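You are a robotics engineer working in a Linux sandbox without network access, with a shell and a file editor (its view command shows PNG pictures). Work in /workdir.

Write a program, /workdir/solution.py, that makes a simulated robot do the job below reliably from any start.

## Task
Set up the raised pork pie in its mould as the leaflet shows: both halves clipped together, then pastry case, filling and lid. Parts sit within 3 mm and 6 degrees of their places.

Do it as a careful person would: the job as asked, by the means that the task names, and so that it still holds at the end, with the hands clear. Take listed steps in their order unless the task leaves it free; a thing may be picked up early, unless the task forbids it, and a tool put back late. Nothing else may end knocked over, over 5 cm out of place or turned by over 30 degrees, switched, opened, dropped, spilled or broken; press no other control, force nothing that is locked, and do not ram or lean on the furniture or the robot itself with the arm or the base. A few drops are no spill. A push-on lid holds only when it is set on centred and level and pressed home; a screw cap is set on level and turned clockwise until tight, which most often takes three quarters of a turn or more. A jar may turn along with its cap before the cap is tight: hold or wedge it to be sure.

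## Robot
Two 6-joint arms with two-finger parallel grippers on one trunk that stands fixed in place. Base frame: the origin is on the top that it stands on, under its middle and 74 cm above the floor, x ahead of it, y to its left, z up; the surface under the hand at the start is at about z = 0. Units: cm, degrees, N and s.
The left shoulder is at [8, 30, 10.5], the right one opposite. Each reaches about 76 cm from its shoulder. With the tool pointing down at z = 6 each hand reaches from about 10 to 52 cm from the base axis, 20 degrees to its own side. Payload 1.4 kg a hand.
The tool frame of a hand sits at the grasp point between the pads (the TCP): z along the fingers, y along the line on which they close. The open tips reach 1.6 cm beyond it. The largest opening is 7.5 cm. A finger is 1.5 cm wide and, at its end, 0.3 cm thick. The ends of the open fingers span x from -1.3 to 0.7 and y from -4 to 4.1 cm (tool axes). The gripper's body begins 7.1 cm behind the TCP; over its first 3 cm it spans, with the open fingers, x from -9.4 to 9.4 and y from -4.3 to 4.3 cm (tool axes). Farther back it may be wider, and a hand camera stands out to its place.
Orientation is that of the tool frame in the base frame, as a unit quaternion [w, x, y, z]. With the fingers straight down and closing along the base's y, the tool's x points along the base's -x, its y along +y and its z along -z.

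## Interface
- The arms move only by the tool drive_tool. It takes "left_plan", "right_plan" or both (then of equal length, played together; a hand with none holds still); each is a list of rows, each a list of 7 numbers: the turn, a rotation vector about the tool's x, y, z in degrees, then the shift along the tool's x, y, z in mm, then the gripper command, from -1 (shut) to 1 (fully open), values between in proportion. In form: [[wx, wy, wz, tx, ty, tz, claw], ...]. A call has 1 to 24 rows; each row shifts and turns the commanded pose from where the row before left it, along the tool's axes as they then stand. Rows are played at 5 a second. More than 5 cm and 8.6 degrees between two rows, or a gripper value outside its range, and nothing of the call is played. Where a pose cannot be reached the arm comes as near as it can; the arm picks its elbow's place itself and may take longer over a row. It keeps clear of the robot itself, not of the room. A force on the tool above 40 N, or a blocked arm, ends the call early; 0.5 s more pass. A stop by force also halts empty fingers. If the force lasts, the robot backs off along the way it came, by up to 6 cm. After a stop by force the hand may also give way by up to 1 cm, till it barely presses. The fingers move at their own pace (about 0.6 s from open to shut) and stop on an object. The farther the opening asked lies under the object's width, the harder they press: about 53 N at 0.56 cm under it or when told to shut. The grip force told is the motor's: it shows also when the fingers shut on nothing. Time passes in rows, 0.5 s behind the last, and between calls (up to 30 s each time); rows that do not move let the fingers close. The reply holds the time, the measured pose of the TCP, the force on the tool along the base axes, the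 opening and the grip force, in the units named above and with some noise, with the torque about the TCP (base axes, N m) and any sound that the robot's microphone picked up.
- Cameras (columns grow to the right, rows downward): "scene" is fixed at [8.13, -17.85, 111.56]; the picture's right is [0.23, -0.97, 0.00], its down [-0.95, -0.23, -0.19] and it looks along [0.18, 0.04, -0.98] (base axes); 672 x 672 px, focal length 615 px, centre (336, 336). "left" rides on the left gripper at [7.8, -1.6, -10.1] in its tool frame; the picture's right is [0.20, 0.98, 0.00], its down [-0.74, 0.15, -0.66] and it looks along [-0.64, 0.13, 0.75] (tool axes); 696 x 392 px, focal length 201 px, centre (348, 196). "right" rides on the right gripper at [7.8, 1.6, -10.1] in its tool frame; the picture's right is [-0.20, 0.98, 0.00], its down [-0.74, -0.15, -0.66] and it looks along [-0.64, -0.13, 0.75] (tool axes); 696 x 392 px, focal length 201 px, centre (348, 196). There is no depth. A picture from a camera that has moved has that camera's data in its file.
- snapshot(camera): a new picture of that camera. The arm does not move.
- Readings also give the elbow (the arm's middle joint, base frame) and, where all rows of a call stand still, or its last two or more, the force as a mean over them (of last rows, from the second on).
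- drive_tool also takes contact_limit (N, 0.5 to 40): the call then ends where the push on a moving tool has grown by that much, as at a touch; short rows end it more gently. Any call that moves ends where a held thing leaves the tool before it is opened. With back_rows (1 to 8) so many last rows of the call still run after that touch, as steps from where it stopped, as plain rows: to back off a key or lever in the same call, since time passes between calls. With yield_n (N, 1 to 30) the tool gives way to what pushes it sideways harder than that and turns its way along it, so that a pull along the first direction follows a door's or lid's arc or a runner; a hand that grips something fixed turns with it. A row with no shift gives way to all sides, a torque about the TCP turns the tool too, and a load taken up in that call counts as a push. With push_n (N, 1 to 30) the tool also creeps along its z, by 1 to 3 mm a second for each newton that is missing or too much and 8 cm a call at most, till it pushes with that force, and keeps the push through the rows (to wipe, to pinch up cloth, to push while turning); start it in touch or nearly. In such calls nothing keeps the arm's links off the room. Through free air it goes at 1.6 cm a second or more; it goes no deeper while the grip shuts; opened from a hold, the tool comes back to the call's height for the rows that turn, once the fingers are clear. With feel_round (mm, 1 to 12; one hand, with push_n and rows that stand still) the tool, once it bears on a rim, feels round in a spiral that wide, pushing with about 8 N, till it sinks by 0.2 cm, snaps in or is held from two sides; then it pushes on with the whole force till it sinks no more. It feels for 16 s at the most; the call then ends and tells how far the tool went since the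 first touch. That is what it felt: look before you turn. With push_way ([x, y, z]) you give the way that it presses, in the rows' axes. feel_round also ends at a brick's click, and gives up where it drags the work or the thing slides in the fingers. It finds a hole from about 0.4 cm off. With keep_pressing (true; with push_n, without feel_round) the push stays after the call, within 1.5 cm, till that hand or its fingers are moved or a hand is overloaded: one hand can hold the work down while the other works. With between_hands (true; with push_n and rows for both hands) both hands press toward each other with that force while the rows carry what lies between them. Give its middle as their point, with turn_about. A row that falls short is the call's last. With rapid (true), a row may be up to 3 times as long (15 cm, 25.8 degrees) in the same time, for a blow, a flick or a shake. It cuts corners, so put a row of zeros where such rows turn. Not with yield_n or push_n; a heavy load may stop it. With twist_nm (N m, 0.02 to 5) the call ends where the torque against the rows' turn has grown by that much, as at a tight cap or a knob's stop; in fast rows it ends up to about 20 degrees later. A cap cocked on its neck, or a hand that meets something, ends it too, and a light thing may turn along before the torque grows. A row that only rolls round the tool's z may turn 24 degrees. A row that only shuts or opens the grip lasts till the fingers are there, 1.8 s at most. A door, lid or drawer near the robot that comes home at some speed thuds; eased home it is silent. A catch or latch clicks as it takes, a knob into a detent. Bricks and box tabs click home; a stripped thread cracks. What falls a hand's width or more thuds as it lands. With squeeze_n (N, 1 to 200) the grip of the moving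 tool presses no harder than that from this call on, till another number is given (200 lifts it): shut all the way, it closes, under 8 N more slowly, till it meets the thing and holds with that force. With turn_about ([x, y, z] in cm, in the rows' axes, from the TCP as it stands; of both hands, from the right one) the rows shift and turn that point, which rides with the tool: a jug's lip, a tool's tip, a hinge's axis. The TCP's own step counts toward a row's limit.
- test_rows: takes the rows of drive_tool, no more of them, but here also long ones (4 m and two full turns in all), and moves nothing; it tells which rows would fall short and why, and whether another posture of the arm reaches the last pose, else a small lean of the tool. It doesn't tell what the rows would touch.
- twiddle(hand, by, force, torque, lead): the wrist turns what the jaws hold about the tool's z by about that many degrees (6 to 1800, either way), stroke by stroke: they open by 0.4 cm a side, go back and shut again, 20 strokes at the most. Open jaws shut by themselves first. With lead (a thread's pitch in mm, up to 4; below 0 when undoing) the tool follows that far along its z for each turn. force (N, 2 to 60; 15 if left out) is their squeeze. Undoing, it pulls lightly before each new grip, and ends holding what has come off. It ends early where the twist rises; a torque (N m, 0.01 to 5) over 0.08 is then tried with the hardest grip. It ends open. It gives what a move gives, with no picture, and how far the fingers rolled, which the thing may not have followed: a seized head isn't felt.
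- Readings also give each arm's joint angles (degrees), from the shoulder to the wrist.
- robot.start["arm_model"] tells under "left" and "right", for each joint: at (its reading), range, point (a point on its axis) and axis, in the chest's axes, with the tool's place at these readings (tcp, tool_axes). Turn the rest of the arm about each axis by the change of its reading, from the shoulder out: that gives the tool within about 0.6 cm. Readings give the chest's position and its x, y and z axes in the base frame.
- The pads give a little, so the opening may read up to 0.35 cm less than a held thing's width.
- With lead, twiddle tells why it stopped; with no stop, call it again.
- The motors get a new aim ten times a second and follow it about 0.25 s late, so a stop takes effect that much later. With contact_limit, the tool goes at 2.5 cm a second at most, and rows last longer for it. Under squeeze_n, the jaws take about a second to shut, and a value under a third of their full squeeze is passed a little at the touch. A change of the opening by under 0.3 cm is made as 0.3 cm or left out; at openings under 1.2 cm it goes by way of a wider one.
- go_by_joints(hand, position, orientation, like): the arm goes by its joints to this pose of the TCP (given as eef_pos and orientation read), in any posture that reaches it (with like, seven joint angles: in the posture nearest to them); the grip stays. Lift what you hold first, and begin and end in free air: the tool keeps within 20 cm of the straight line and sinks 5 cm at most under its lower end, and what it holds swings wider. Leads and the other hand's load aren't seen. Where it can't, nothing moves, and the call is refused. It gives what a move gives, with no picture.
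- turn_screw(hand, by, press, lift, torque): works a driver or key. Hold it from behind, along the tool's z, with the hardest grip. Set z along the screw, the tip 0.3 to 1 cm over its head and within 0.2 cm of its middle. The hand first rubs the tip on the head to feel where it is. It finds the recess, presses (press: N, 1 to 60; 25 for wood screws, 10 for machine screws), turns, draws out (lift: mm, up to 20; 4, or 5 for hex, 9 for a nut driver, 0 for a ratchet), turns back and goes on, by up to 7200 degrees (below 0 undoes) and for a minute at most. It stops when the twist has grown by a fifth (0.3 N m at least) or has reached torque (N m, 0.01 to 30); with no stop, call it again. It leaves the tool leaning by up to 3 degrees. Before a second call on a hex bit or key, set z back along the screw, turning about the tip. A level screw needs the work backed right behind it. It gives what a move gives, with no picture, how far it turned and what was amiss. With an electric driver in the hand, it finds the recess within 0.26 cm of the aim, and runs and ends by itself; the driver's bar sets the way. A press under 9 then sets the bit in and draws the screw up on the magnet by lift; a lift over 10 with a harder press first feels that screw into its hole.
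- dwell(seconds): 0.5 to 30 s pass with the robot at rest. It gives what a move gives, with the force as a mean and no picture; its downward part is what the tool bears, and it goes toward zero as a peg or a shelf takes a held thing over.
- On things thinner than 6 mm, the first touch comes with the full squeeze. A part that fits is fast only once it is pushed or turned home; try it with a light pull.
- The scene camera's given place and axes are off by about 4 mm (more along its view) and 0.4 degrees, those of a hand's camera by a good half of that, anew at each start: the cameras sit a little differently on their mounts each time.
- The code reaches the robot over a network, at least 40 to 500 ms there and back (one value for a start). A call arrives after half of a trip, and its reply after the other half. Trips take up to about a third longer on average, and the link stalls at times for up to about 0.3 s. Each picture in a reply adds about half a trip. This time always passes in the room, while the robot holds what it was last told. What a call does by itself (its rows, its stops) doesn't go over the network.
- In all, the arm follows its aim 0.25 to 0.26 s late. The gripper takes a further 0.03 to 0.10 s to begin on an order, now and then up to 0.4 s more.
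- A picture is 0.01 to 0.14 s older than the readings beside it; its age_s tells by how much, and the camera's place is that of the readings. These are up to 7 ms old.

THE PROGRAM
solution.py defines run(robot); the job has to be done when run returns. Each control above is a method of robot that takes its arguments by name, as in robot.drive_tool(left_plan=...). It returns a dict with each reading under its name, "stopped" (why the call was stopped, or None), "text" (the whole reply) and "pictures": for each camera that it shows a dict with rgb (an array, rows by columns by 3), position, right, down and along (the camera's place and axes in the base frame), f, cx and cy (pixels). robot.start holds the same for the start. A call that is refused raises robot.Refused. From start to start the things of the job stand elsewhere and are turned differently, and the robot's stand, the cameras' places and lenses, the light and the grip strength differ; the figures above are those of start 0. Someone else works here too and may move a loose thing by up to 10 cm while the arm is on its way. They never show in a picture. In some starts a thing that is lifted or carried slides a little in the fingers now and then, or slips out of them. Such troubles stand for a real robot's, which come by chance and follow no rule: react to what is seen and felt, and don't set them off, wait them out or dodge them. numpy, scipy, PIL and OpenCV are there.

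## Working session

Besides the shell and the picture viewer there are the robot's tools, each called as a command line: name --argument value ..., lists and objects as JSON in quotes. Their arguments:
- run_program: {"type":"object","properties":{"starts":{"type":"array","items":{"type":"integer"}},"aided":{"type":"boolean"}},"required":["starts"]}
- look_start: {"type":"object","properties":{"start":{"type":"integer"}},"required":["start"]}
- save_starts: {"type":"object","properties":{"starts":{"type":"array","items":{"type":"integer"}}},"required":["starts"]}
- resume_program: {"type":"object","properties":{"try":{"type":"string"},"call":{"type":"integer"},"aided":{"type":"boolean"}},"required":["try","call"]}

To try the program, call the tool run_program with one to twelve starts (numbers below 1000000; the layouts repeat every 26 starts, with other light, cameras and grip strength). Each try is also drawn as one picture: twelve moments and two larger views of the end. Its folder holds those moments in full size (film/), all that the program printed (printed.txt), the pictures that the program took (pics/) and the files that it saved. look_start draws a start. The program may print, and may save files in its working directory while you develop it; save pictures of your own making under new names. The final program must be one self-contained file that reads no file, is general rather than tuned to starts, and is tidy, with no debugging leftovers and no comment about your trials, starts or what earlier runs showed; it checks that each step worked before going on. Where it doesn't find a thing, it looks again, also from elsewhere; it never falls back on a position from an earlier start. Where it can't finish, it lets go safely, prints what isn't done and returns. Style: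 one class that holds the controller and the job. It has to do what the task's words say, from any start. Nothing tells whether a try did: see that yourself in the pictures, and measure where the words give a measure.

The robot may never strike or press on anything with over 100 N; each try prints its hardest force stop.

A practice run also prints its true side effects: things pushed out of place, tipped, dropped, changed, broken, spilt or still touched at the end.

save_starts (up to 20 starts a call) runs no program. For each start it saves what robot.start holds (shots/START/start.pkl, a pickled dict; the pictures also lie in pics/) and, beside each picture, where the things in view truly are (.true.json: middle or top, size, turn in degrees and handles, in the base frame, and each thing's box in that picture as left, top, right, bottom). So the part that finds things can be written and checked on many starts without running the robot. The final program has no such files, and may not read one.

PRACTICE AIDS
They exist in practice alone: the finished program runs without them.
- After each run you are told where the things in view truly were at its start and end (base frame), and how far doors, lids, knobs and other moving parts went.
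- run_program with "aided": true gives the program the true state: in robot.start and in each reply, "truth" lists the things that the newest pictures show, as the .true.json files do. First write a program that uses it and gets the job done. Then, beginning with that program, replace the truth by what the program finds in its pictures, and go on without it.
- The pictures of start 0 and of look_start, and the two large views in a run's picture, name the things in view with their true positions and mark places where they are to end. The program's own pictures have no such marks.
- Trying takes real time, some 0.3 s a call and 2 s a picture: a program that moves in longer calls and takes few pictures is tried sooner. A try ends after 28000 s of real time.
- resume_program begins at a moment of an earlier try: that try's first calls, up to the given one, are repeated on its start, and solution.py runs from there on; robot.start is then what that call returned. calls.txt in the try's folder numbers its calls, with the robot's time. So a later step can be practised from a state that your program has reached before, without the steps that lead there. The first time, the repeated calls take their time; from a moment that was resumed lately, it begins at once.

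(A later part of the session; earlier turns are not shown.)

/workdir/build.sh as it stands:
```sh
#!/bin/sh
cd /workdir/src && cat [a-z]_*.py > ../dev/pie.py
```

```bash
cd /workdir; ls runs | tail -8; for d in runs/059* runs/060*; do echo $d; grep -h "PINCH\|SEATED\|SETBACK\|DOUBT\|BUG\|CASE\|TEST" $d/dev.log | cut -c1-330; done; ls dev
```

```text
058_start2006
058_start2007
058_start2008
058_start2009
058_start2010
058_start2011
059_start197
060_start197
runs/059_start197
  1  PINCH [0.] tw -3 [-0.15 -0.07 1.30|-0.0 0.0 -174.5] [-0.15 -0.07 0.70|0.0 -0.0 0.5] TRUE hal(0 0.05 0.0 0/0) hal(0 -0.05 0.0 1/0) cli(-0.05 -0.1 0.0 0/0) cli(0.15 0 0.0 0/0) cas(-0.1 -0.1 0.0 1/0) fil(-0.1 -0.1 0.1 5/0)
 20  PINCH [ 33. -33.] tw 0 [-0.22 0.05 1.30|0.0 -0.0 -179.8] [-0.24 0.06 0.70|0.0 -0.0 -1.2] TRUE hal(-0.1 0.05 0.0 0/0) hal(0 0.05 0.0 0/0) cli(-0.05 0 0.0 0/0) cli(0.15 0.1 0.0 0/0) cas(-0.2 0.1 0.0 -2/0) fil(-0.2 0.1 0.1 1/0)
 45  SEATED filling True s0.62 0.14 0.4 [-0.13 -0.04 1.30|0.0 -0.0 -179.6] TRUE hal(0 -0.05 0.0 0/0) hal(0.1 -0.15 0.0 0/0) cli(-0.05 -0.1 0.0 0/0) cli(0.15 -0.1 0.0 0/0) cas(-0.1 -0.1 0.0 -1/0) fil(-0.1 -0.1 0.1 2/0)
 45  PINCH [-33 -33] tw 0 [-0.13 -0.04 1.30|0.0 -0.0 -179.6] [-0.14 -0.05 0.70|0.0 -0.1 -1.7] TRUE hal(0 -0.05 0.0 0/0) hal(0.1 -0.15 0.0 0/0) cli(-0.05 -0.1 0.0 0/0) cli(0.15 -0.1 0.0 0/0) cas(-0.1 -0.1 0.0 -1/0) fil(-0.1 -0.1 0.1 2/0)
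 67  PINCH [-33 -33] tw 0 [-0.04 0.04 1.30|0.0 -0.0 -179.2] [-0.05 0.04 0.70|0.0 -0.0 -1.2] TRUE hal(0 0.05 0.0 0/0) hal(0.1 -0.15 0.0 0/0) cli(-0.05 -0.1 0.0 0/0) cli(0.15 -0.1 0.0 0/0) cas(0 0.1 0.0 -1/0) fil(0 0.1 0.1 0/0)
 79  PINCH [-33 -33] tw 0 [-0.16 -0.01 1.30|0.0 -0.0 179.8] [-0.15 0.01 0.70|0.0 -0.0 -1.6] TRUE hal(0 0.05 0.0 0/0) hal(0 0.05 0.0 0/0) cli(0.05 0.1 0.0 1/0) cli(0.25 0.1 0.0 0/0) cas(-0.1 0 0.0 -2/0) fil(-0.1 0 0.1 -2/0)
 88  SEATED filling True s0.52 0.10 1.3 [-0.10 0.03 1.30|0.0 -0.0 178.7] TRUE hal(0 0.15 0.0 0/0) hal(0 -0.05 0.0 0/0) cli(0.05 0.1 0.0 0/0) cli(0.25 0 0.0 0/0) cas(-0.1 0.1 0.0 -2/0) fil(-0.1 0.1 0.1 -3/0)
 88  PINCH [33 33] tw 0 [-0.10 0.03 1.30|0.0 -0.0 178.7] [-0.10 0.05 0.70|-0.0 0.0 -1.8] TRUE hal(0 0.15 0.0 0/0) hal(0 -0.05 0.0 0/0) cli(0.05 0.1 0.0 0/0) cli(0.25 0 0.0 0/0) cas(-0.1 0.1 0.0 -2/0) fil(-0.1 0.1 0.1 -3/0)
115  PINCH [33 33] tw 0 [-0.11 0.08 1.30|-0.1 -0.0 178.0] [-0.12 0.05 0.70|0.0 -0.0 -2.6] TRUE hal(0 0.05 0.0 0/0) hal(0 -0.05 0.0 0/0) cli(0.05 0 0.0 0/0) cli(0.25 0 0.0 0/0) cas(-0.1 0.1 0.0 -2/0) fil(-0.1 0.1 0.1 -2/0)
137  PINCH [33 33] tw 0 [-0.05 0.03 1.30|0.0 -0.0 179.1] [-0.07 0.00 0.70|0.0 -0.0 -2.2] TRUE hal(0 0.05 0.0 0/0) hal(0 0.05 0.0 0/0) cli(0.05 0 0.0 0/0) cli(0.25 0 0.0 0/0) cas(0 0 0.0 -2/0) fil(0 0 0.1 -1/0)
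158  SEATED filling True s0.63 0.09 4.9 [-0.09 0.04 1.30|0.0 0.0 -175.1] TRUE hal(0 0.05 0.0 0/0) hal(0 0.05 0.0 0/0) cli(0.05 0 0.0 0/0) cli(0.25 0 0.0 0/0) cas(0 0 0.0 -2/0) fil(0 0 0.1 4/0)
158  PINCH [-33 -33] tw 0 [-0.09 0.04 1.30|0.0 0.0 -175.1] [-0.09 0.02 0.70|-0.0 -0.0 -2.4] TRUE hal(0 0.05 0.0 0/0) hal(0 0.05 0.0 0/0) cli(0.05 0 0.0 0/0) cli(0.25 0 0.0 0/0) cas(0 0 0.0 -2/0) fil(0 0 0.1 4/0)
173  PINCH [-33 -33] tw 0 [-0.07 0.04 1.30|0.1 -0.0 -175.1] [-0.02 0.06 0.70|-0.0 -0.0 -1.8] TRUE hal(0 0.05 0.0 0/0) hal(0 0.05 0.0 0/0) cli(0.05 0 0.0 0/0) cli(0.25 0 0.0 0/0) cas(0 0.1 0.0 -2/0) fil(0 0.1 0.1 2/0)
204  PINCH [-33 -33] tw 0 [-0.08 0.02 1.30|0.1 -0.0 -175.7] [-0.02 0.05 0.70|-0.0 0.0 -1.8] TRUE hal(0 0.05 0.0 0/0) hal(0 0.05 0.0 0/0) cli(0.05 0 0.0 0/0) cli(0.25 0 0.0 0/0) cas(0 0.1 0.0 -2/0) fil(0 0.1 0.1 1/0)
221  SEATED filling True s0.51 0.13 2.8 [-0.13 -0.01 1.30|0.1 -0.0 -177.2] TRUE hal(0 0.05 0.0 0/0) hal(0 0.05 0.0 0/0) cli(0.05 0 0.0 0/0) cli(0.25 0 0.0 0/0) cas(0 0 0.0 -2/0) fil(0 0 0.1 -1/0)
221  PINCH [33 33] tw 0 [-0.13 -0.01 1.30|0.1 -0.0 -177.2] [-0.06 0.01 0.70|-0.0 -0.0 -1.9] TRUE hal(0 0.05 0.0 0/0) hal(0 0.05 0.0 0/0) cli(0.05 0 0.0 0/0) cli(0.25 0 0.0 0/0) cas(0 0 0.0 -2/0) fil(0 0 0.1 -1/0)
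249  PINCH [33 33] tw 0 [-0.01 -0.05 1.30|0.0 -0.0 179.8] [-0.01 -0.06 0.70|0.0 -0.0 -2.3] TRUE hal(0 0.05 0.0 0/0) hal(0 -0.05 0.0 0/0) cli(0.05 0 0.0 0/0) cli(0.25 0 0.0 0/0) cas(0 -0.1 0.0 -2/0) fil(0 -0.1 0.1 1/0)
265  PINCH [33 33] tw 0 [-0.06 0.02 1.30|-0.0 -0.0 -177.4] [-0.09 0.01 0.70|0.0 -0.0 -1.7] TRUE hal(0 0.05 0.0 0/0) hal(0 -0.05 0.0 0/0) cli(0.05 0 0.0 0/0) cli(0.25 0 0.0 0/0) cas(0 0 0.0 -1/0) fil(0 0 0.1 4/0)
284  SEATED filling True s0.64 0.08 3.3 [-0.07 0.02 1.30|0.1 -0.1 -176.7] TRUE hal(0 0.05 0.0 0/0) hal(0 0.05 0.0 0/0) cli(0.05 0 0.0 0/0) cli(0.25 0 0.0 0/0) cas(0 0 0.0 -1/0) fil(0 0 0.1 4/0)
runs/060_start197
  1  PINCH [0] tw 9 [-0.15 -0.07 1.30|-0.0 0.0 -174.5] [-0.16 -0.04 0.71|-0.0 -0.0 1.0] TRUE hal(0 0.05 0.0 0/0) hal(0 -0.05 0.0 1/0) cli(-0.05 -0.1 0.0 0/0) cli(0.15 0 0.0 0/0) cas(-0.1 -0.1 0.0 1/0) fil(-0.1 -0.1 0.1 5/0)
 20  DOUBT moved clip s0.66 [6.14 0.55 0.30|0.0 0.0 4.9]
 20  SEATED filling True s0.59 0.16 0.7 [-0.15 -0.06 1.30|0.0 -0.0 -179.3] TRUE hal(0 0.15 0.0 3/0) hal(0.2 0.05 0.0 4/0) cli(0.05 -0.3 0.0 4/0) cli(0.25 0.5 0.0 4/0) cas(-0.1 0 0.0 2/0) fil(-0.1 0 0.1 1/0)
 20  PINCH [0] tw -12 [-0.15 -0.06 1.30|0.0 -0.0 -179.3] [-0.17 -0.05 0.70|0.0 -0.0 1.9] TRUE hal(0 0.15 0.0 3/0) hal(0.2 0.05 0.0 4/0) cli(0.05 -0.3 0.0 4/0) cli(0.25 0.5 0.0 4/0) cas(-0.1 0 0.0 2/0) fil(-0.1 0 0.1 1/0)
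 37  PINCH [-7.] tw 7 [-0.12 0.05 1.30|0.0 -0.0 172.5] [-0.14 0.07 0.70|-0.0 -0.0 -7.1] TRUE hal(-0.2 0.25 0.0 2/0) hal(0.2 0.05 0.0 2/0) cli(-0.05 -0.1 0.0 2/0) cli(0.25 0.4 0.0 2/0) cas(-0.1 0.1 0.0 -8/0) fil(-0.1 0.1 0.1 -8/0)
 57  PINCH [-33.  33.] tw 0 [-0.16 -0.20 1.30|0.0 -0.0 -178.0] [-0.20 -0.19 0.70|-0.0 -0.0 3.3] TRUE hal(-0.1 -0.05 0.0 2/0) hal(0.1 -0.15 0.0 2/0) cli(-0.05 -0.3 0.0 2/0) cli(0.25 0.2 0.0 2/0) cas(-0.1 -0.2 0.0 3/0) fil(-0.1 -0.2 0.1 3/0)
 69  SEATED filling True s0.48 0.04 1.4 [0.02 -0.04 1.30|0.0 -0.0 -178.6] TRUE hal(-0.1 -0.05 0.0 2/0) hal(0.1 -0.15 0.0 2/0) cli(-0.05 -0.3 0.0 2/0) cli(0.25 0.2 0.0 2/0) cas(0 0 0.0 2/0) fil(0 0 0.1 1/0)
 69  PINCH [0] tw 13 [0.02 -0.04 1.30|0.0 -0.0 -178.6] [0.01 -0.04 0.70|-0.0 -0.0 2.5] TRUE hal(-0.1 -0.05 0.0 2/0) hal(0.1 -0.15 0.0 2/0) cli(-0.05 -0.3 0.0 2/0) cli(0.25 0.2 0.0 2/0) cas(0 0 0.0 2/0) fil(0 0 0.1 1/0)
 88  PINCH [11.] tw -11 [-0.08 0.00 1.30|0.0 -0.0 -170.4] [-0.13 0.02 0.70|-0.0 -0.0 11.4] TRUE hal(0 0.05 0.0 2/0) hal(0 -0.15 0.0 2/0) cli(-0.05 -0.3 0.0 2/0) cli(0.25 0.2 0.0 2/0) cas(-0.1 0 0.0 11/0) fil(-0.1 0 0.1 11/0)
105  PINCH [ 33. -33.] tw 0 [-0.31 0.04 1.30|0.0 -0.0 -179.3] [-0.35 0.04 0.70|-0.0 -0.0 1.7] TRUE hal(-0.1 0.05 0.0 2/0) hal(0 -0.05 0.0 2/0) cli(-0.05 -0.2 0.0 2/0) cli(0.25 0.2 0.0 2/0) cas(-0.2 0.1 0.0 1/0) fil(-0.2 0.1 0.1 1/0)
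122  SEATED filling True s0.63 0.18 1.5 [-0.18 -0.03 1.30|0.1 0.0 -178.5] TRUE hal(-0.1 0.05 0.0 2/0) hal(0 -0.05 0.0 2/0) cli(-0.05 -0.2 0.0 2/0) cli(0.25 0.2 0.0 2/0) cas(-0.1 0 0.0 1/0) fil(-0.1 0 0.1 3/0)
122  PINCH [0] tw -10 [-0.18 -0.03 1.30|0.1 0.0 -178.5] [-0.18 -0.05 0.70|0.0 -0.1 1.0] TRUE hal(-0.1 0.05 0.0 2/0) hal(0 -0.05 0.0 2/0) cli(-0.05 -0.2 0.0 2/0) cli(0.25 0.2 0.0 2/0) cas(-0.1 0 0.0 1/0) fil(-0.1 0 0.1 3/0)
139  PINCH [ 23. -23.] tw 0 [-0.10 0.33 1.30|0.0 -0.0 179.8] [-0.14 0.33 0.70|0.0 -0.0 -0.8] TRUE hal(-0.2 0.35 0.1 0/2) hal(0 0.25 0.2 0/3) cli(-0.15 0.2 0.0 0/2) cli(0.25 0.2 0.0 0/2) cas(-0.1 0.3 0.0 -2/0) fil(-0.1 0.3 0.1 -2/0)
155  PINCH [5.] tw -6 [0.22 0.12 1.30|-0.0 0.0 -173.4] [0.20 0.10 0.70|0.0 -0.0 5.0] TRUE hal(-0.1 0.15 0.0 4/0) hal(0.2 -0.05 0.0 4/0) cli(-0.05 -0.4 0.0 4/0) cli(0.35 0.5 0.0 4/0) cas(0.2 0.1 0.0 5/0) fil(0.2 0.1 0.1 6/0)
181  DOUBT moved clip s0.71 [-6.19 -0.46 0.30|0.0 -0.0 179.4]
181  SEATED filling True s0.49 0.15 0.7 [0.04 0.14 1.30|0.0 -0.0 179.3] TRUE hal(-0.1 0.15 0.0 4/0) hal(0.2 -0.05 0.0 4/0) cli(-0.05 -0.4 0.0 4/0) cli(0.35 0.5 0.0 4/0) cas(0.1 0.2 0.0 0/0) fil(0.1 0.2 0.1 0/0)
__pycache__
bare.py
core.py
dbg.py
exp.py
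harness.py
inject.json
load.py
mk_clip.py
mk_held.py
pie.py
pie_old.py
rel.py
rep.py
t1.py
t10.py
t11.py
t12.py
t2.py
t3.py
t4.py
t5.py
t6.py
t7.py
t8.py
t9.py
t_berth.py
t_bias.py
t_cal.py
t_case.py
t_clip.py
t_cmd.py
t_cov.py
t_crop.py
t_empty.py
t_ends.py
t_ends2.py
t_ends3.py
t_ends4.py
t_fall.py
t_fil.py
t_fill.py
t_find.py
t_half.py
t_hand.py
t_held.py
t_hold.py
t_insp.py
t_joints.py
t_lid.py
t_lying.py
t_mem.py
t_mnt.py
t_off.py
t_pinch.py
t_plan.py
t_pred.py
t_reg.py
t_rel.py
t_rest.py
t_rim.py
t_scale.py
t_scale2.py
t_scale3.py
t_scene.py
t_seat.py
t_seat2.py
t_shape.py
t_slides.py
t_sq.py
t_stay.py
t_stock.py
t_truth.py
t_x.py
x.json
x_rel.py
x_state.py
```

```bash
cd /workdir; cat dev/x_state.py; ls -t dev/*.py /tmp/*.py 2>/dev/null | head; cat stub.py
```

```text
"""dev only: rebuilds the controller's state at a call of an earlier try (for resume_program)."""
import pickle,sys
sys.path.insert(0,'/workdir/dev')
from harness import *
class Shim:
    def __init__(s,robot,start):s.r=robot;s.start=start;s.Refused=robot.Refused
    def __getattr__(s,n):return getattr(s.r,n)
def load(robot,run,call,side):
    start,calls=pickle.load(open(f'/workdir/runs/{run}/calls.pkl','rb'));states=pickle.load(open(f'/workdir/runs/{run}/states.pkl','rb'))
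    now=robot.start;m=Dev(Rec(Shim(robot,start)))
    st=[q for q in states if q['call']<=call+1][-1];m.board=st['board'];todo=list(m.parts)
    for n,pose,placed in st['parts']:
        p=m.base if n=='base' else [p for p in todo if nm(p)==n][0]
        todo=[q for q in todo if q is not p];p.pose,p.placed=pose,placed
    for h in m.hands:
        m.take_readings(h,now);h.aim=h.read.copy();h.opening=h.width
    h=[h for h in m.hands if h.side==side][0];h.mount=inv(st['tool'])@st['cam'];h.mounts=[h.mount[:3,3]]*5;m.locate(h,st['tool']);h.sightings.append((h.read,h.offset,np.zeros(3)))
    g=[q for q in states if q['call']<=call and q['grasp'] is not None and q['held']][-1]
    sort=[p.kind for p in m.parts if nm(p)==g['held'][0]][0];h.grip=min(sort.grips,key=lambda q:sum(apart(inv(q.pose),g['grasp'])))
    return m,h
def carry_on(robot,run,call):
    """goes on with the job from a call at which no part is held"""
    start,calls=pickle.load(open(f'/workdir/runs/{run}/calls.pkl','rb'));states=[q for q in pickle.load(open(f'/workdir/runs/{run}/states.pkl','rb')) if q['call']<=call]
    now=robot.start;r=Rec(Shim(robot,start));m=Dev(r);st=states[-1];m.board=st['board'];todo=list(m.parts)
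    for n,pose,placed in st['parts']:
        p=m.base if n=='base' else [p for p in todo if nm(p)==n][0]
        todo=[q for q in todo if q is not p];p.pose,p.placed=pose,placed;p.put_in=placed
    for p in todo:
        if st['held'] and nm(p)==st['held'][0]:p.left_at=st['held'][1]
    for h in m.hands:
        for q in states:
            if q['side']==h.side:
                m.take_readings(h,[c[2] for c in calls[:q['call']] if c[0]=='drive_tool'][-1]);m.locate(h,q['tool']);m.learn_errors(h)
                h.mount=inv(q['tool'])@q['cam'];h.mounts=[h.mount[:3,3]]*5
        m.take_readings(h,now);h.aim=h.read.copy();h.opening=h.width
    m.get_bearings=lambda:None
    try:m.run()
    except Exception as e:m.say(traceback.format_exc());print('FAILED',repr(e)[:300])
    pickle.dump((r.start,r.calls),open('calls.pkl','wb'));pickle.dump(m.states,open('states.pkl','wb'))
dev/t_pinch.py
dev/pie.py
dev/harness.py
dev/t_case.py
/tmp/t4.py
dev/t_ends4.py
dev/t_ends3.py
dev/t_ends2.py
dev/t_ends.py
/tmp/t3.py
import sys
sys.path.insert(0,'/workdir/dev')
import harness
def run(robot): harness.go(robot)
```

```bash
cd /workdir; ./build.sh; awk 'length>100{print FILENAME": "FNR}' dev/pie.py; python3 -m py_compile dev/pie.py && cp dev/pie.py solution.py && cp dev/pie.py candidate_061.py; rm -rf /tmp/src_ctx17a; cp -r src /tmp/src_ctx17a; grep -n "open(\|pickle\|import " solution.py; ls tools
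```

```text
7:import itertools
8:import math
9:from types import SimpleNamespace as Record
11:import cv2
12:import numpy as np
13:from scipy.spatial import ConvexHull
14:from scipy.spatial.transform import Rotation
crop.py
ed.py
layouts.py
log.sh
mont.py
sheet.py
sum.sh
zoom.py
```

run_program --starts '[2012,2013,2014,2015,2016,2017,2018,2019,2020,2021,2022,2023]' --aided false

```text
start 2012: the program ran to its end; ended at 900 s after 339 calls; force stops 0; side effects: none; picture: runs/061_start2012/film.png
truly, at the start (base frame, cm): mould half middle [36.4, -1.0, 3.8], turned -69.0 degrees; mould half middle [42.8, -20.6, 4.1], turned 98.0 degrees; mould clip middle [19.5, -14.0, 4.3], turned -90.0 degrees; mould clip middle [19.5, -40.0, 4.3], turned -90.0 degrees; pastry case middle [41.2, -49.1, 4.3], turned -179.0 degrees; pork filling middle [19.3, -47.2, 3.6], turned 91.0 degrees; pastry lid middle [28.5, -47.0, 3.7], turned -90.0 degrees; mould base middle [29.0, -27.0, 1.9], turned -90.0 degrees; red prep board middle [29.0, -27.0, 1.8], turned -90.0 degrees
truly, at the end (base frame, cm): mould half middle [30.6, -26.9, 4.4], turned -90.0 degrees; mould half middle [27.2, -27.0, 4.4], turned 90.0 degrees; mould clip middle [28.9, -20.9, 4.6], turned 90.0 degrees; mould clip middle [28.9, -33.2, 4.6], turned -90.0 degrees; pastry case middle [29.0, -26.9, 5.0], turned -91.0 degrees; pastry lid middle [29.0, -27.0, 8.6], turned -91.0 degrees
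The mould half is 0.3 cm and 1 degrees off its place.
Setback: the pork filling has slipped out.
The pastry lid is 0.2 cm and 2 degrees off its place.
The pie is set up.

start 2013: the program ran to its end; ended at 2033 s after 343 calls; force stops 0; side effects: none; picture: runs/061_start2013/film.png
truly, at the start (base frame, cm): mould half middle [27.2, -3.0, 4.1], turned -90.0 degrees; mould half middle [42.9, -18.6, 4.1], turned 95.0 degrees; mould clip middle [19.5, -9.0, 4.3], turned -90.0 degrees; mould clip middle [19.5, -35.0, 4.3], turned -90.0 degrees; pastry case middle [38.2, -38.2, 4.3], turned 165.0 degrees; pork filling middle [15.7, -42.1, 3.6], turned 149.0 degrees; pastry lid middle [28.5, -42.0, 3.7], turned -90.0 degrees; mould base middle [29.0, -22.0, 1.9], turned -90.0 degrees; red prep board middle [29.0, -22.0, 1.8], turned -90.0 degrees
truly, at the end (base frame, cm): mould half middle [30.6, -22.1, 4.4], turned -92.0 degrees; mould half middle [45.6, -18.4, 2.4], turned 87.0 degrees; mould clip middle [19.5, -9.0, 4.3], turned -90.0 degrees; mould clip middle [19.5, -35.0, 4.3], turned -90.0 degrees; pastry case middle [38.2, -38.2, 4.3], turned 165.0 degrees; pork filling middle [15.7, -42.1, 3.6], turned 149.0 degrees; pastry lid middle [28.5, -42.0, 3.7], turned -90.0 degrees
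The mould half is 0.3 cm and 0 degrees off its place.
Setback: the mould half is not where it was.
Setback: the mould half cannot be reached.
Setback: something is in the way.
Setback: the mould half cannot be reached.
Setback: the mould half is not where it was.
Setback: the mould half is not where it was.
Setback: the mould half cannot be reached.
Setback: the mould half cannot be reached.
Setback: the mould half cannot be reached.
Setback: the mould half is not in sight.
Setback: the mould half cannot be reached.
Setback: the mould half cannot be reached.
Setback: the mould half cannot be reached.
Setback: the mould half cannot be reached.
Setback: the mould half cannot be reached.
Setback: the mould half cannot be reached.
Setback: the mould half cannot be reached.
Setback: the mould half cannot be reached.
Setback: the mould half is not in sight.
Setback: the mould half cannot be reached.
Not in place: mould half, mould clip, mould clip, pastry case, pork filling, pastry lid.

start 2014: the program ran to its end; ended at 1154 s after 397 calls; force stops 0; side effects: none; picture: runs/061_start2014/film.png
truly, at the start (base frame, cm): mould half middle [30.2, 2.8, 4.1], turned 110.0 degrees; mould half middle [46.8, -2.6, 4.1], turned -94.0 degrees; mould clip middle [24.5, -9.0, 4.3], turned -90.0 degrees; mould clip middle [24.5, -35.0, 4.3], turned -90.0 degrees; pastry case middle [46.2, -31.3, 4.3], turned -60.0 degrees; pork filling middle [22.9, -27.6, 3.6], turned 38.0 degrees; pastry lid middle [33.5, -42.0, 3.7], turned -90.0 degrees; mould base middle [34.0, -22.0, 1.9], turned -90.0 degrees; red prep board middle [34.0, -22.0, 1.8], turned -90.0 degrees; pork pie leaflet middle [64.3, -24.7, 13.3], turned -85.0 degrees
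truly, at the end (base frame, cm): mould half middle [32.2, -21.7, 4.4], turned 90.0 degrees; mould half middle [35.5, -21.7, 4.4], turned -90.0 degrees; mould clip middle [33.8, -15.6, 4.6], turned 90.0 degrees; mould clip middle [33.8, -27.8, 4.6], turned -90.0 degrees; pastry case middle [34.0, -21.7, 5.0], turned 89.0 degrees; pastry lid middle [34.0, -21.7, 8.6], turned -90.0 degrees
Setback: the mould half has slipped out.
The mould half is 1.3 cm and 2 degrees off its place.
The mould clip is 0.4 cm and 1 degrees off its place.
The pie is set up.

start 2015: the program ran to its end; ended at 850 s after 316 calls; force stops 0; side effects: none; picture: runs/061_start2015/film.png
truly, at the start (base frame, cm): mould half middle [27.9, 1.2, 3.8], turned 106.0 degrees; mould half middle [36.7, -8.0, 4.1], turned -90.0 degrees; mould clip middle [19.5, -14.0, 4.3], turned -90.0 degrees; mould clip middle [19.5, -40.0, 4.3], turned -90.0 degrees; pastry case middle [38.5, -47.0, 4.3], turned -90.0 degrees; pork filling middle [18.8, -54.2, 3.6], turned 146.0 degrees; pastry lid middle [28.5, -47.0, 3.7], turned -90.0 degrees; mould base middle [29.0, -27.0, 1.9], turned -90.0 degrees; red prep board middle [29.0, -27.0, 1.8], turned -90.0 degrees
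truly, at the end (base frame, cm): mould half middle [27.3, -26.9, 4.4], turned 89.0 degrees; mould half middle [30.7, -27.0, 4.4], turned -91.0 degrees; mould clip middle [29.2, -20.9, 4.6], turned 89.0 degrees; mould clip middle [28.9, -33.1, 4.6], turned -90.0 degrees; pastry case middle [29.0, -26.9, 5.0], turned 90.0 degrees; pastry lid middle [29.0, -27.1, 8.6], turned -92.0 degrees
The mould clip is 0.2 cm and 2 degrees off its place.
The pie is set up.

start 2016: the program ran to its end; ended at 813 s after 318 calls; force stops 0; side effects: none; picture: runs/061_start2016/film.png
truly, at the start (base frame, cm): mould half middle [20.2, -0.2, 4.1], turned -169.0 degrees; mould half middle [29.7, -9.8, 4.1], turned -4.0 degrees; mould clip middle [19.5, -9.0, 4.3], turned -90.0 degrees; mould clip middle [19.5, -35.0, 4.3], turned -90.0 degrees; pastry case middle [38.5, -42.0, 4.3], turned -90.0 degrees; pork filling middle [18.9, -28.2, 3.6], turned 136.0 degrees; pastry lid middle [28.5, -42.0, 3.7], turned -90.0 degrees; mould base middle [29.0, -22.0, 1.9], turned -90.0 degrees; red prep board middle [29.0, -22.0, 1.8], turned -90.0 degrees
truly, at the end (base frame, cm): mould half middle [27.3, -22.0, 4.4], turned 90.0 degrees; mould clip middle [28.9, -15.8, 4.6], turned 90.0 degrees; mould clip middle [29.0, -28.2, 4.6], turned -90.0 degrees; pastry case middle [29.1, -22.0, 5.0], turned 91.0 degrees; pastry lid middle [29.2, -22.1, 8.6], turned -90.0 degrees
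The mould half is 0.3 cm and 0 degrees off its place.
Setback: the mould half is not where it was.
The mould half is 0.3 cm and 2 degrees off its place.
The pie is set up.

start 2017: the program ran to its end; ended at 1024 s after 380 calls; force stops 0; side effects: none; picture: runs/061_start2017/film.png
truly, at the start (base frame, cm): mould half middle [25.0, 0.8, 4.1], turned -83.0 degrees; mould half middle [40.9, 19.7, 4.1], turned 89.0 degrees; mould clip middle [24.5, 16.0, 4.3], turned -90.0 degrees; mould clip middle [24.5, -10.0, 4.3], turned -90.0 degrees; pastry case middle [44.0, -13.2, 4.3], turned -66.0 degrees; pork filling middle [43.6, -26.6, 3.1], turned 50.0 degrees; pastry lid middle [33.5, -17.0, 3.7], turned -90.0 degrees; mould base middle [34.0, 3.0, 1.9], turned -90.0 degrees; red prep board middle [34.0, 3.0, 1.8], turned -90.0 degrees; pork pie leaflet middle [65.7, 8.9, 13.3], turned -88.0 degrees
truly, at the end (base frame, cm): mould half middle [35.9, 3.0, 4.4], turned -90.0 degrees; mould half middle [32.4, 2.9, 4.4], turned 90.0 degrees; mould clip middle [34.1, 9.1, 4.6], turned 90.0 degrees; mould clip middle [34.2, -3.2, 4.6], turned -90.0 degrees; pastry case middle [34.1, 2.9, 5.0], turned 89.0 degrees; pastry lid middle [34.1, 3.0, 8.6], turned -92.0 degrees
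Setback: the pork filling has slipped out.
Setback: the pork filling has slipped out.
The pie is set up.

start 2018: the program ran to its end; ended at 1820 s after 518 calls; force stops 0; side effects: none; picture: runs/061_start2018/film.png
truly, at the start (base frame, cm): mould half middle [35.9, -12.2, 4.1], turned -105.0 degrees; mould half middle [45.6, -17.8, 4.1], turned 80.0 degrees; mould clip middle [24.5, -24.0, 4.3], turned -90.0 degrees; mould clip middle [24.5, -50.0, 4.3], turned -90.0 degrees; pastry case middle [45.3, -56.1, 4.3], turned -174.0 degrees; pork filling middle [46.8, -66.4, 3.1], turned 62.0 degrees; pastry lid middle [33.5, -57.0, 3.7], turned -90.0 degrees; mould base middle [34.0, -37.0, 1.9], turned -90.0 degrees; red prep board middle [34.0, -37.0, 1.8], turned -90.0 degrees
truly, at the end (base frame, cm): mould half middle [32.2, -37.1, 4.4], turned 90.0 degrees; mould half middle [35.7, -37.0, 4.4], turned -90.0 degrees; mould clip middle [33.9, -30.9, 4.6], turned 90.0 degrees; mould clip middle [34.0, -43.2, 4.6], turned -90.0 degrees; pastry case middle [34.1, -37.0, 5.0], turned 90.0 degrees; pork filling middle [50.2, -68.2, 2.3], turned 58.0 degrees; pastry lid middle [33.5, -57.0, 3.7], turned -90.0 degrees; mould base middle [34.0, -37.0, 1.9], turned -90.0 degrees; red prep board middle [34.0, -37.0, 1.8], turned -90.0 degrees
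Setback: the mould half is not where it was.
Setback: the pork filling is not where it was.
Setback: the pork filling cannot be reached.
Setback: the pork filling is not in sight.
Setback: the pork filling cannot be reached.
Setback: the pork filling is not in sight.
Setback: the pork filling cannot be reached.
Setback: the pork filling is not in sight.
Setback: the pork filling cannot be reached.
Setback: the pork filling is not in sight.
Setback: the pork filling cannot be reached.
Setback: the pork filling is not in sight.
Setback: the pork filling cannot be reached.
Setback: the pork filling is not in sight.
Setback: the pork filling cannot be reached.
Setback: the pork filling is not in sight.
Setback: the pork filling cannot be reached.
Setback: the pork filling is not in sight.
Setback: the pork filling cannot be reached.
Setback: the pork filling is not in sight.
Setback: the pork filling cannot be reached.
Not in place: pork filling, pastry lid.

start 2019: the program ran to its end; ended at 928 s after 331 calls; force stops 1, the hardest at 114 N; side effects: none; picture: runs/061_start2019/film.png
truly, at the start (base frame, cm): mould half middle [26.5, 21.0, 3.7], turned -80.0 degrees; mould half middle [44.4, 1.9, 4.1], turned -115.0 degrees; mould clip middle [24.5, 6.0, 4.3], turned -90.0 degrees; mould clip middle [24.5, -20.0, 4.3], turned -90.0 degrees; pastry case middle [43.2, -21.4, 4.3], turned 104.0 degrees; pork filling middle [25.5, -36.9, 3.0], turned -101.0 degrees; pastry lid middle [33.5, -27.0, 3.7], turned -90.0 degrees; mould base middle [34.0, -7.0, 1.9], turned -90.0 degrees; red prep board middle [34.0, -7.0, 1.8], turned -90.0 degrees; pork pie leaflet middle [64.1, -3.6, 13.3], turned -86.0 degrees
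truly, at the end (base frame, cm): mould half middle [35.6, -6.9, 4.4], turned -89.0 degrees; mould half middle [32.2, -6.9, 4.4], turned 91.0 degrees; mould clip middle [33.8, -0.8, 4.6], turned 91.0 degrees; mould clip middle [34.0, -13.0, 4.6], turned -89.0 degrees; pastry case middle [33.9, -6.8, 5.0], turned -91.0 degrees; pastry lid middle [34.0, -6.8, 8.6], turned -94.0 degrees
Setback: a move was stopped: stopped in row 4 (right hand): the force on the tool passed its limit at 114 N (the readings are from after the stop); the commanded pose is now the measured one.
The pie is set up.

start 2020: the program ran to its end; ended at 981 s after 417 calls; force stops 0; side effects: none; picture: runs/061_start2020/film.png
truly, at the start (base frame, cm): mould half middle [30.0, 21.8, 3.6], turned -35.0 degrees; mould half middle [46.2, 6.7, 4.1], turned -107.0 degrees; mould clip middle [24.5, 6.0, 4.3], turned -90.0 degrees; mould clip middle [24.5, -20.0, 4.3], turned -90.0 degrees; pastry case middle [45.5, -14.2, 4.3], turned 97.0 degrees; pork filling middle [24.1, -37.2, 2.9], turned -46.0 degrees; pastry lid middle [33.5, -27.0, 3.7], turned -90.0 degrees; mould base middle [34.0, -7.0, 1.9], turned -90.0 degrees; red prep board middle [34.0, -7.0, 1.8], turned -90.0 degrees; pork pie leaflet middle [62.2, -0.3, 13.3], turned -87.0 degrees
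truly, at the end (base frame, cm): mould half middle [35.7, -7.0, 4.4], turned -90.0 degrees; mould half middle [32.3, -7.0, 4.4], turned 90.0 degrees; mould clip middle [34.0, -0.9, 4.6], turned 90.0 degrees; mould clip middle [34.0, -13.2, 4.6], turned -90.0 degrees; pastry case middle [34.1, -7.0, 5.0], turned 87.0 degrees; pastry lid middle [34.1, -7.0, 8.6], turned -90.0 degrees
Setback: the pastry lid has slipped out.
The pie is set up.

start 2021: the program ran to its end; ended at 1304 s after 498 calls; force stops 0; side effects: none; picture: runs/061_start2021/film.png
truly, at the start (base frame, cm): mould half middle [24.9, 26.3, 4.1], turned 157.0 degrees; mould half middle [44.9, 23.3, 4.1], turned -45.0 degrees; mould clip middle [24.5, 16.0, 4.3], turned -90.0 degrees; mould clip middle [24.5, -10.0, 4.3], turned -90.0 degrees; pastry case middle [44.3, -19.5, 4.3], turned -25.0 degrees; pork filling middle [32.0, -27.5, 2.9], turned 85.0 degrees; pastry lid middle [33.5, -17.0, 3.7], turned -90.0 degrees; mould base middle [34.0, 3.0, 1.9], turned -90.0 degrees; red prep board middle [34.0, 3.0, 1.8], turned -90.0 degrees; pork pie leaflet middle [63.0, -6.0, 13.3], turned -85.0 degrees
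truly, at the end (base frame, cm): mould half middle [32.3, 3.2, 4.4], turned 85.0 degrees; mould half middle [35.7, 2.8, 4.4], turned -95.0 degrees; mould clip middle [34.6, 9.4, 4.6], turned 85.0 degrees; mould clip middle [33.6, -3.1, 4.6], turned -94.0 degrees; pastry case middle [34.0, 3.1, 5.0], turned 85.0 degrees; pork filling middle [34.0, 3.1, 4.8], turned 85.0 degrees; pastry lid middle [33.9, 3.0, 8.6], turned -94.0 degrees
Setback: the mould half has slipped out.
The mould clip is 0.3 cm and 2 degrees off its place.
The pie is set up.

start 2022: the program ran to its end; ended at 936 s after 366 calls; force stops 0; side effects: none; picture: runs/061_start2022/film.png
truly, at the start (base frame, cm): mould half middle [16.5, -2.4, 3.9], turned -174.0 degrees; mould half middle [39.2, -8.3, 4.1], turned -169.0 degrees; mould clip middle [19.5, -14.0, 4.3], turned -90.0 degrees; mould clip middle [19.5, -40.0, 4.3], turned -90.0 degrees; pastry case middle [40.4, -40.4, 4.3], turned 103.0 degrees; pork filling middle [41.7, -59.7, 2.3], turned -156.0 degrees; pastry lid middle [28.5, -47.0, 3.7], turned -90.0 degrees; mould base middle [29.0, -27.0, 1.9], turned -90.0 degrees; red prep board middle [29.0, -27.0, 1.8], turned -90.0 degrees
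truly, at the end (base frame, cm): mould half middle [27.2, -27.0, 4.4], turned 88.0 degrees; mould clip middle [29.1, -20.9, 4.6], turned 88.0 degrees; mould clip middle [28.7, -33.2, 4.6], turned -92.0 degrees; pastry case middle [29.0, -26.9, 5.0], turned -90.0 degrees; pastry lid middle [29.1, -26.9, 8.6], turned -91.0 degrees
The mould half is 0.3 cm and 0 degrees off its place.
The mould half is 0.4 cm and 2 degrees off its place.
The mould half is 0.3 cm and 1 degrees off its place.
The mould clip is 0.3 cm and 1 degrees off its place.
The pastry lid is 0.2 cm and 0 degrees off its place.
The pie is set up.

start 2023: the program ran to its end; ended at 1204 s after 449 calls; force stops 0; side effects: none; picture: runs/061_start2023/film.png
truly, at the start (base frame, cm): mould half middle [40.7, 24.9, 1.7], turned 168.0 degrees; mould half middle [44.1, 9.3, 4.1], turned -177.0 degrees; mould clip middle [24.5, 6.0, 4.3], turned -90.0 degrees; mould clip middle [24.5, -20.0, 4.3], turned -90.0 degrees; pastry case middle [43.5, -27.0, 4.3], turned -90.0 degrees; pork filling middle [24.2, -14.4, 3.6], turned -3.0 degrees; pastry lid middle [33.5, -27.0, 3.7], turned -90.0 degrees; mould base middle [34.0, -7.0, 1.9], turned -90.0 degrees; red prep board middle [34.0, -7.0, 1.8], turned -90.0 degrees; pork pie leaflet middle [64.7, -11.9, 13.3], turned -95.0 degrees
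truly, at the end (base frame, cm): mould half middle [32.3, -7.0, 4.4], turned 90.0 degrees; mould half middle [35.8, -7.0, 4.4], turned -90.0 degrees; mould clip middle [34.1, -0.9, 4.6], turned 90.0 degrees; mould clip middle [34.0, -13.2, 4.6], turned -90.0 degrees; pastry case middle [34.0, -6.9, 5.0], turned -90.0 degrees; pork filling middle [34.0, -6.9, 4.8], turned 92.0 degrees; pastry lid middle [34.1, -7.0, 8.6], turned -88.0 degrees
Setback: the fingers missed the mould half.
The mould half is 0.3 cm and 3 degrees off its place.
Setback: the fingers missed the mould half.
The mould clip is 0.2 cm and 1 degrees off its place.
The pie is set up.
```

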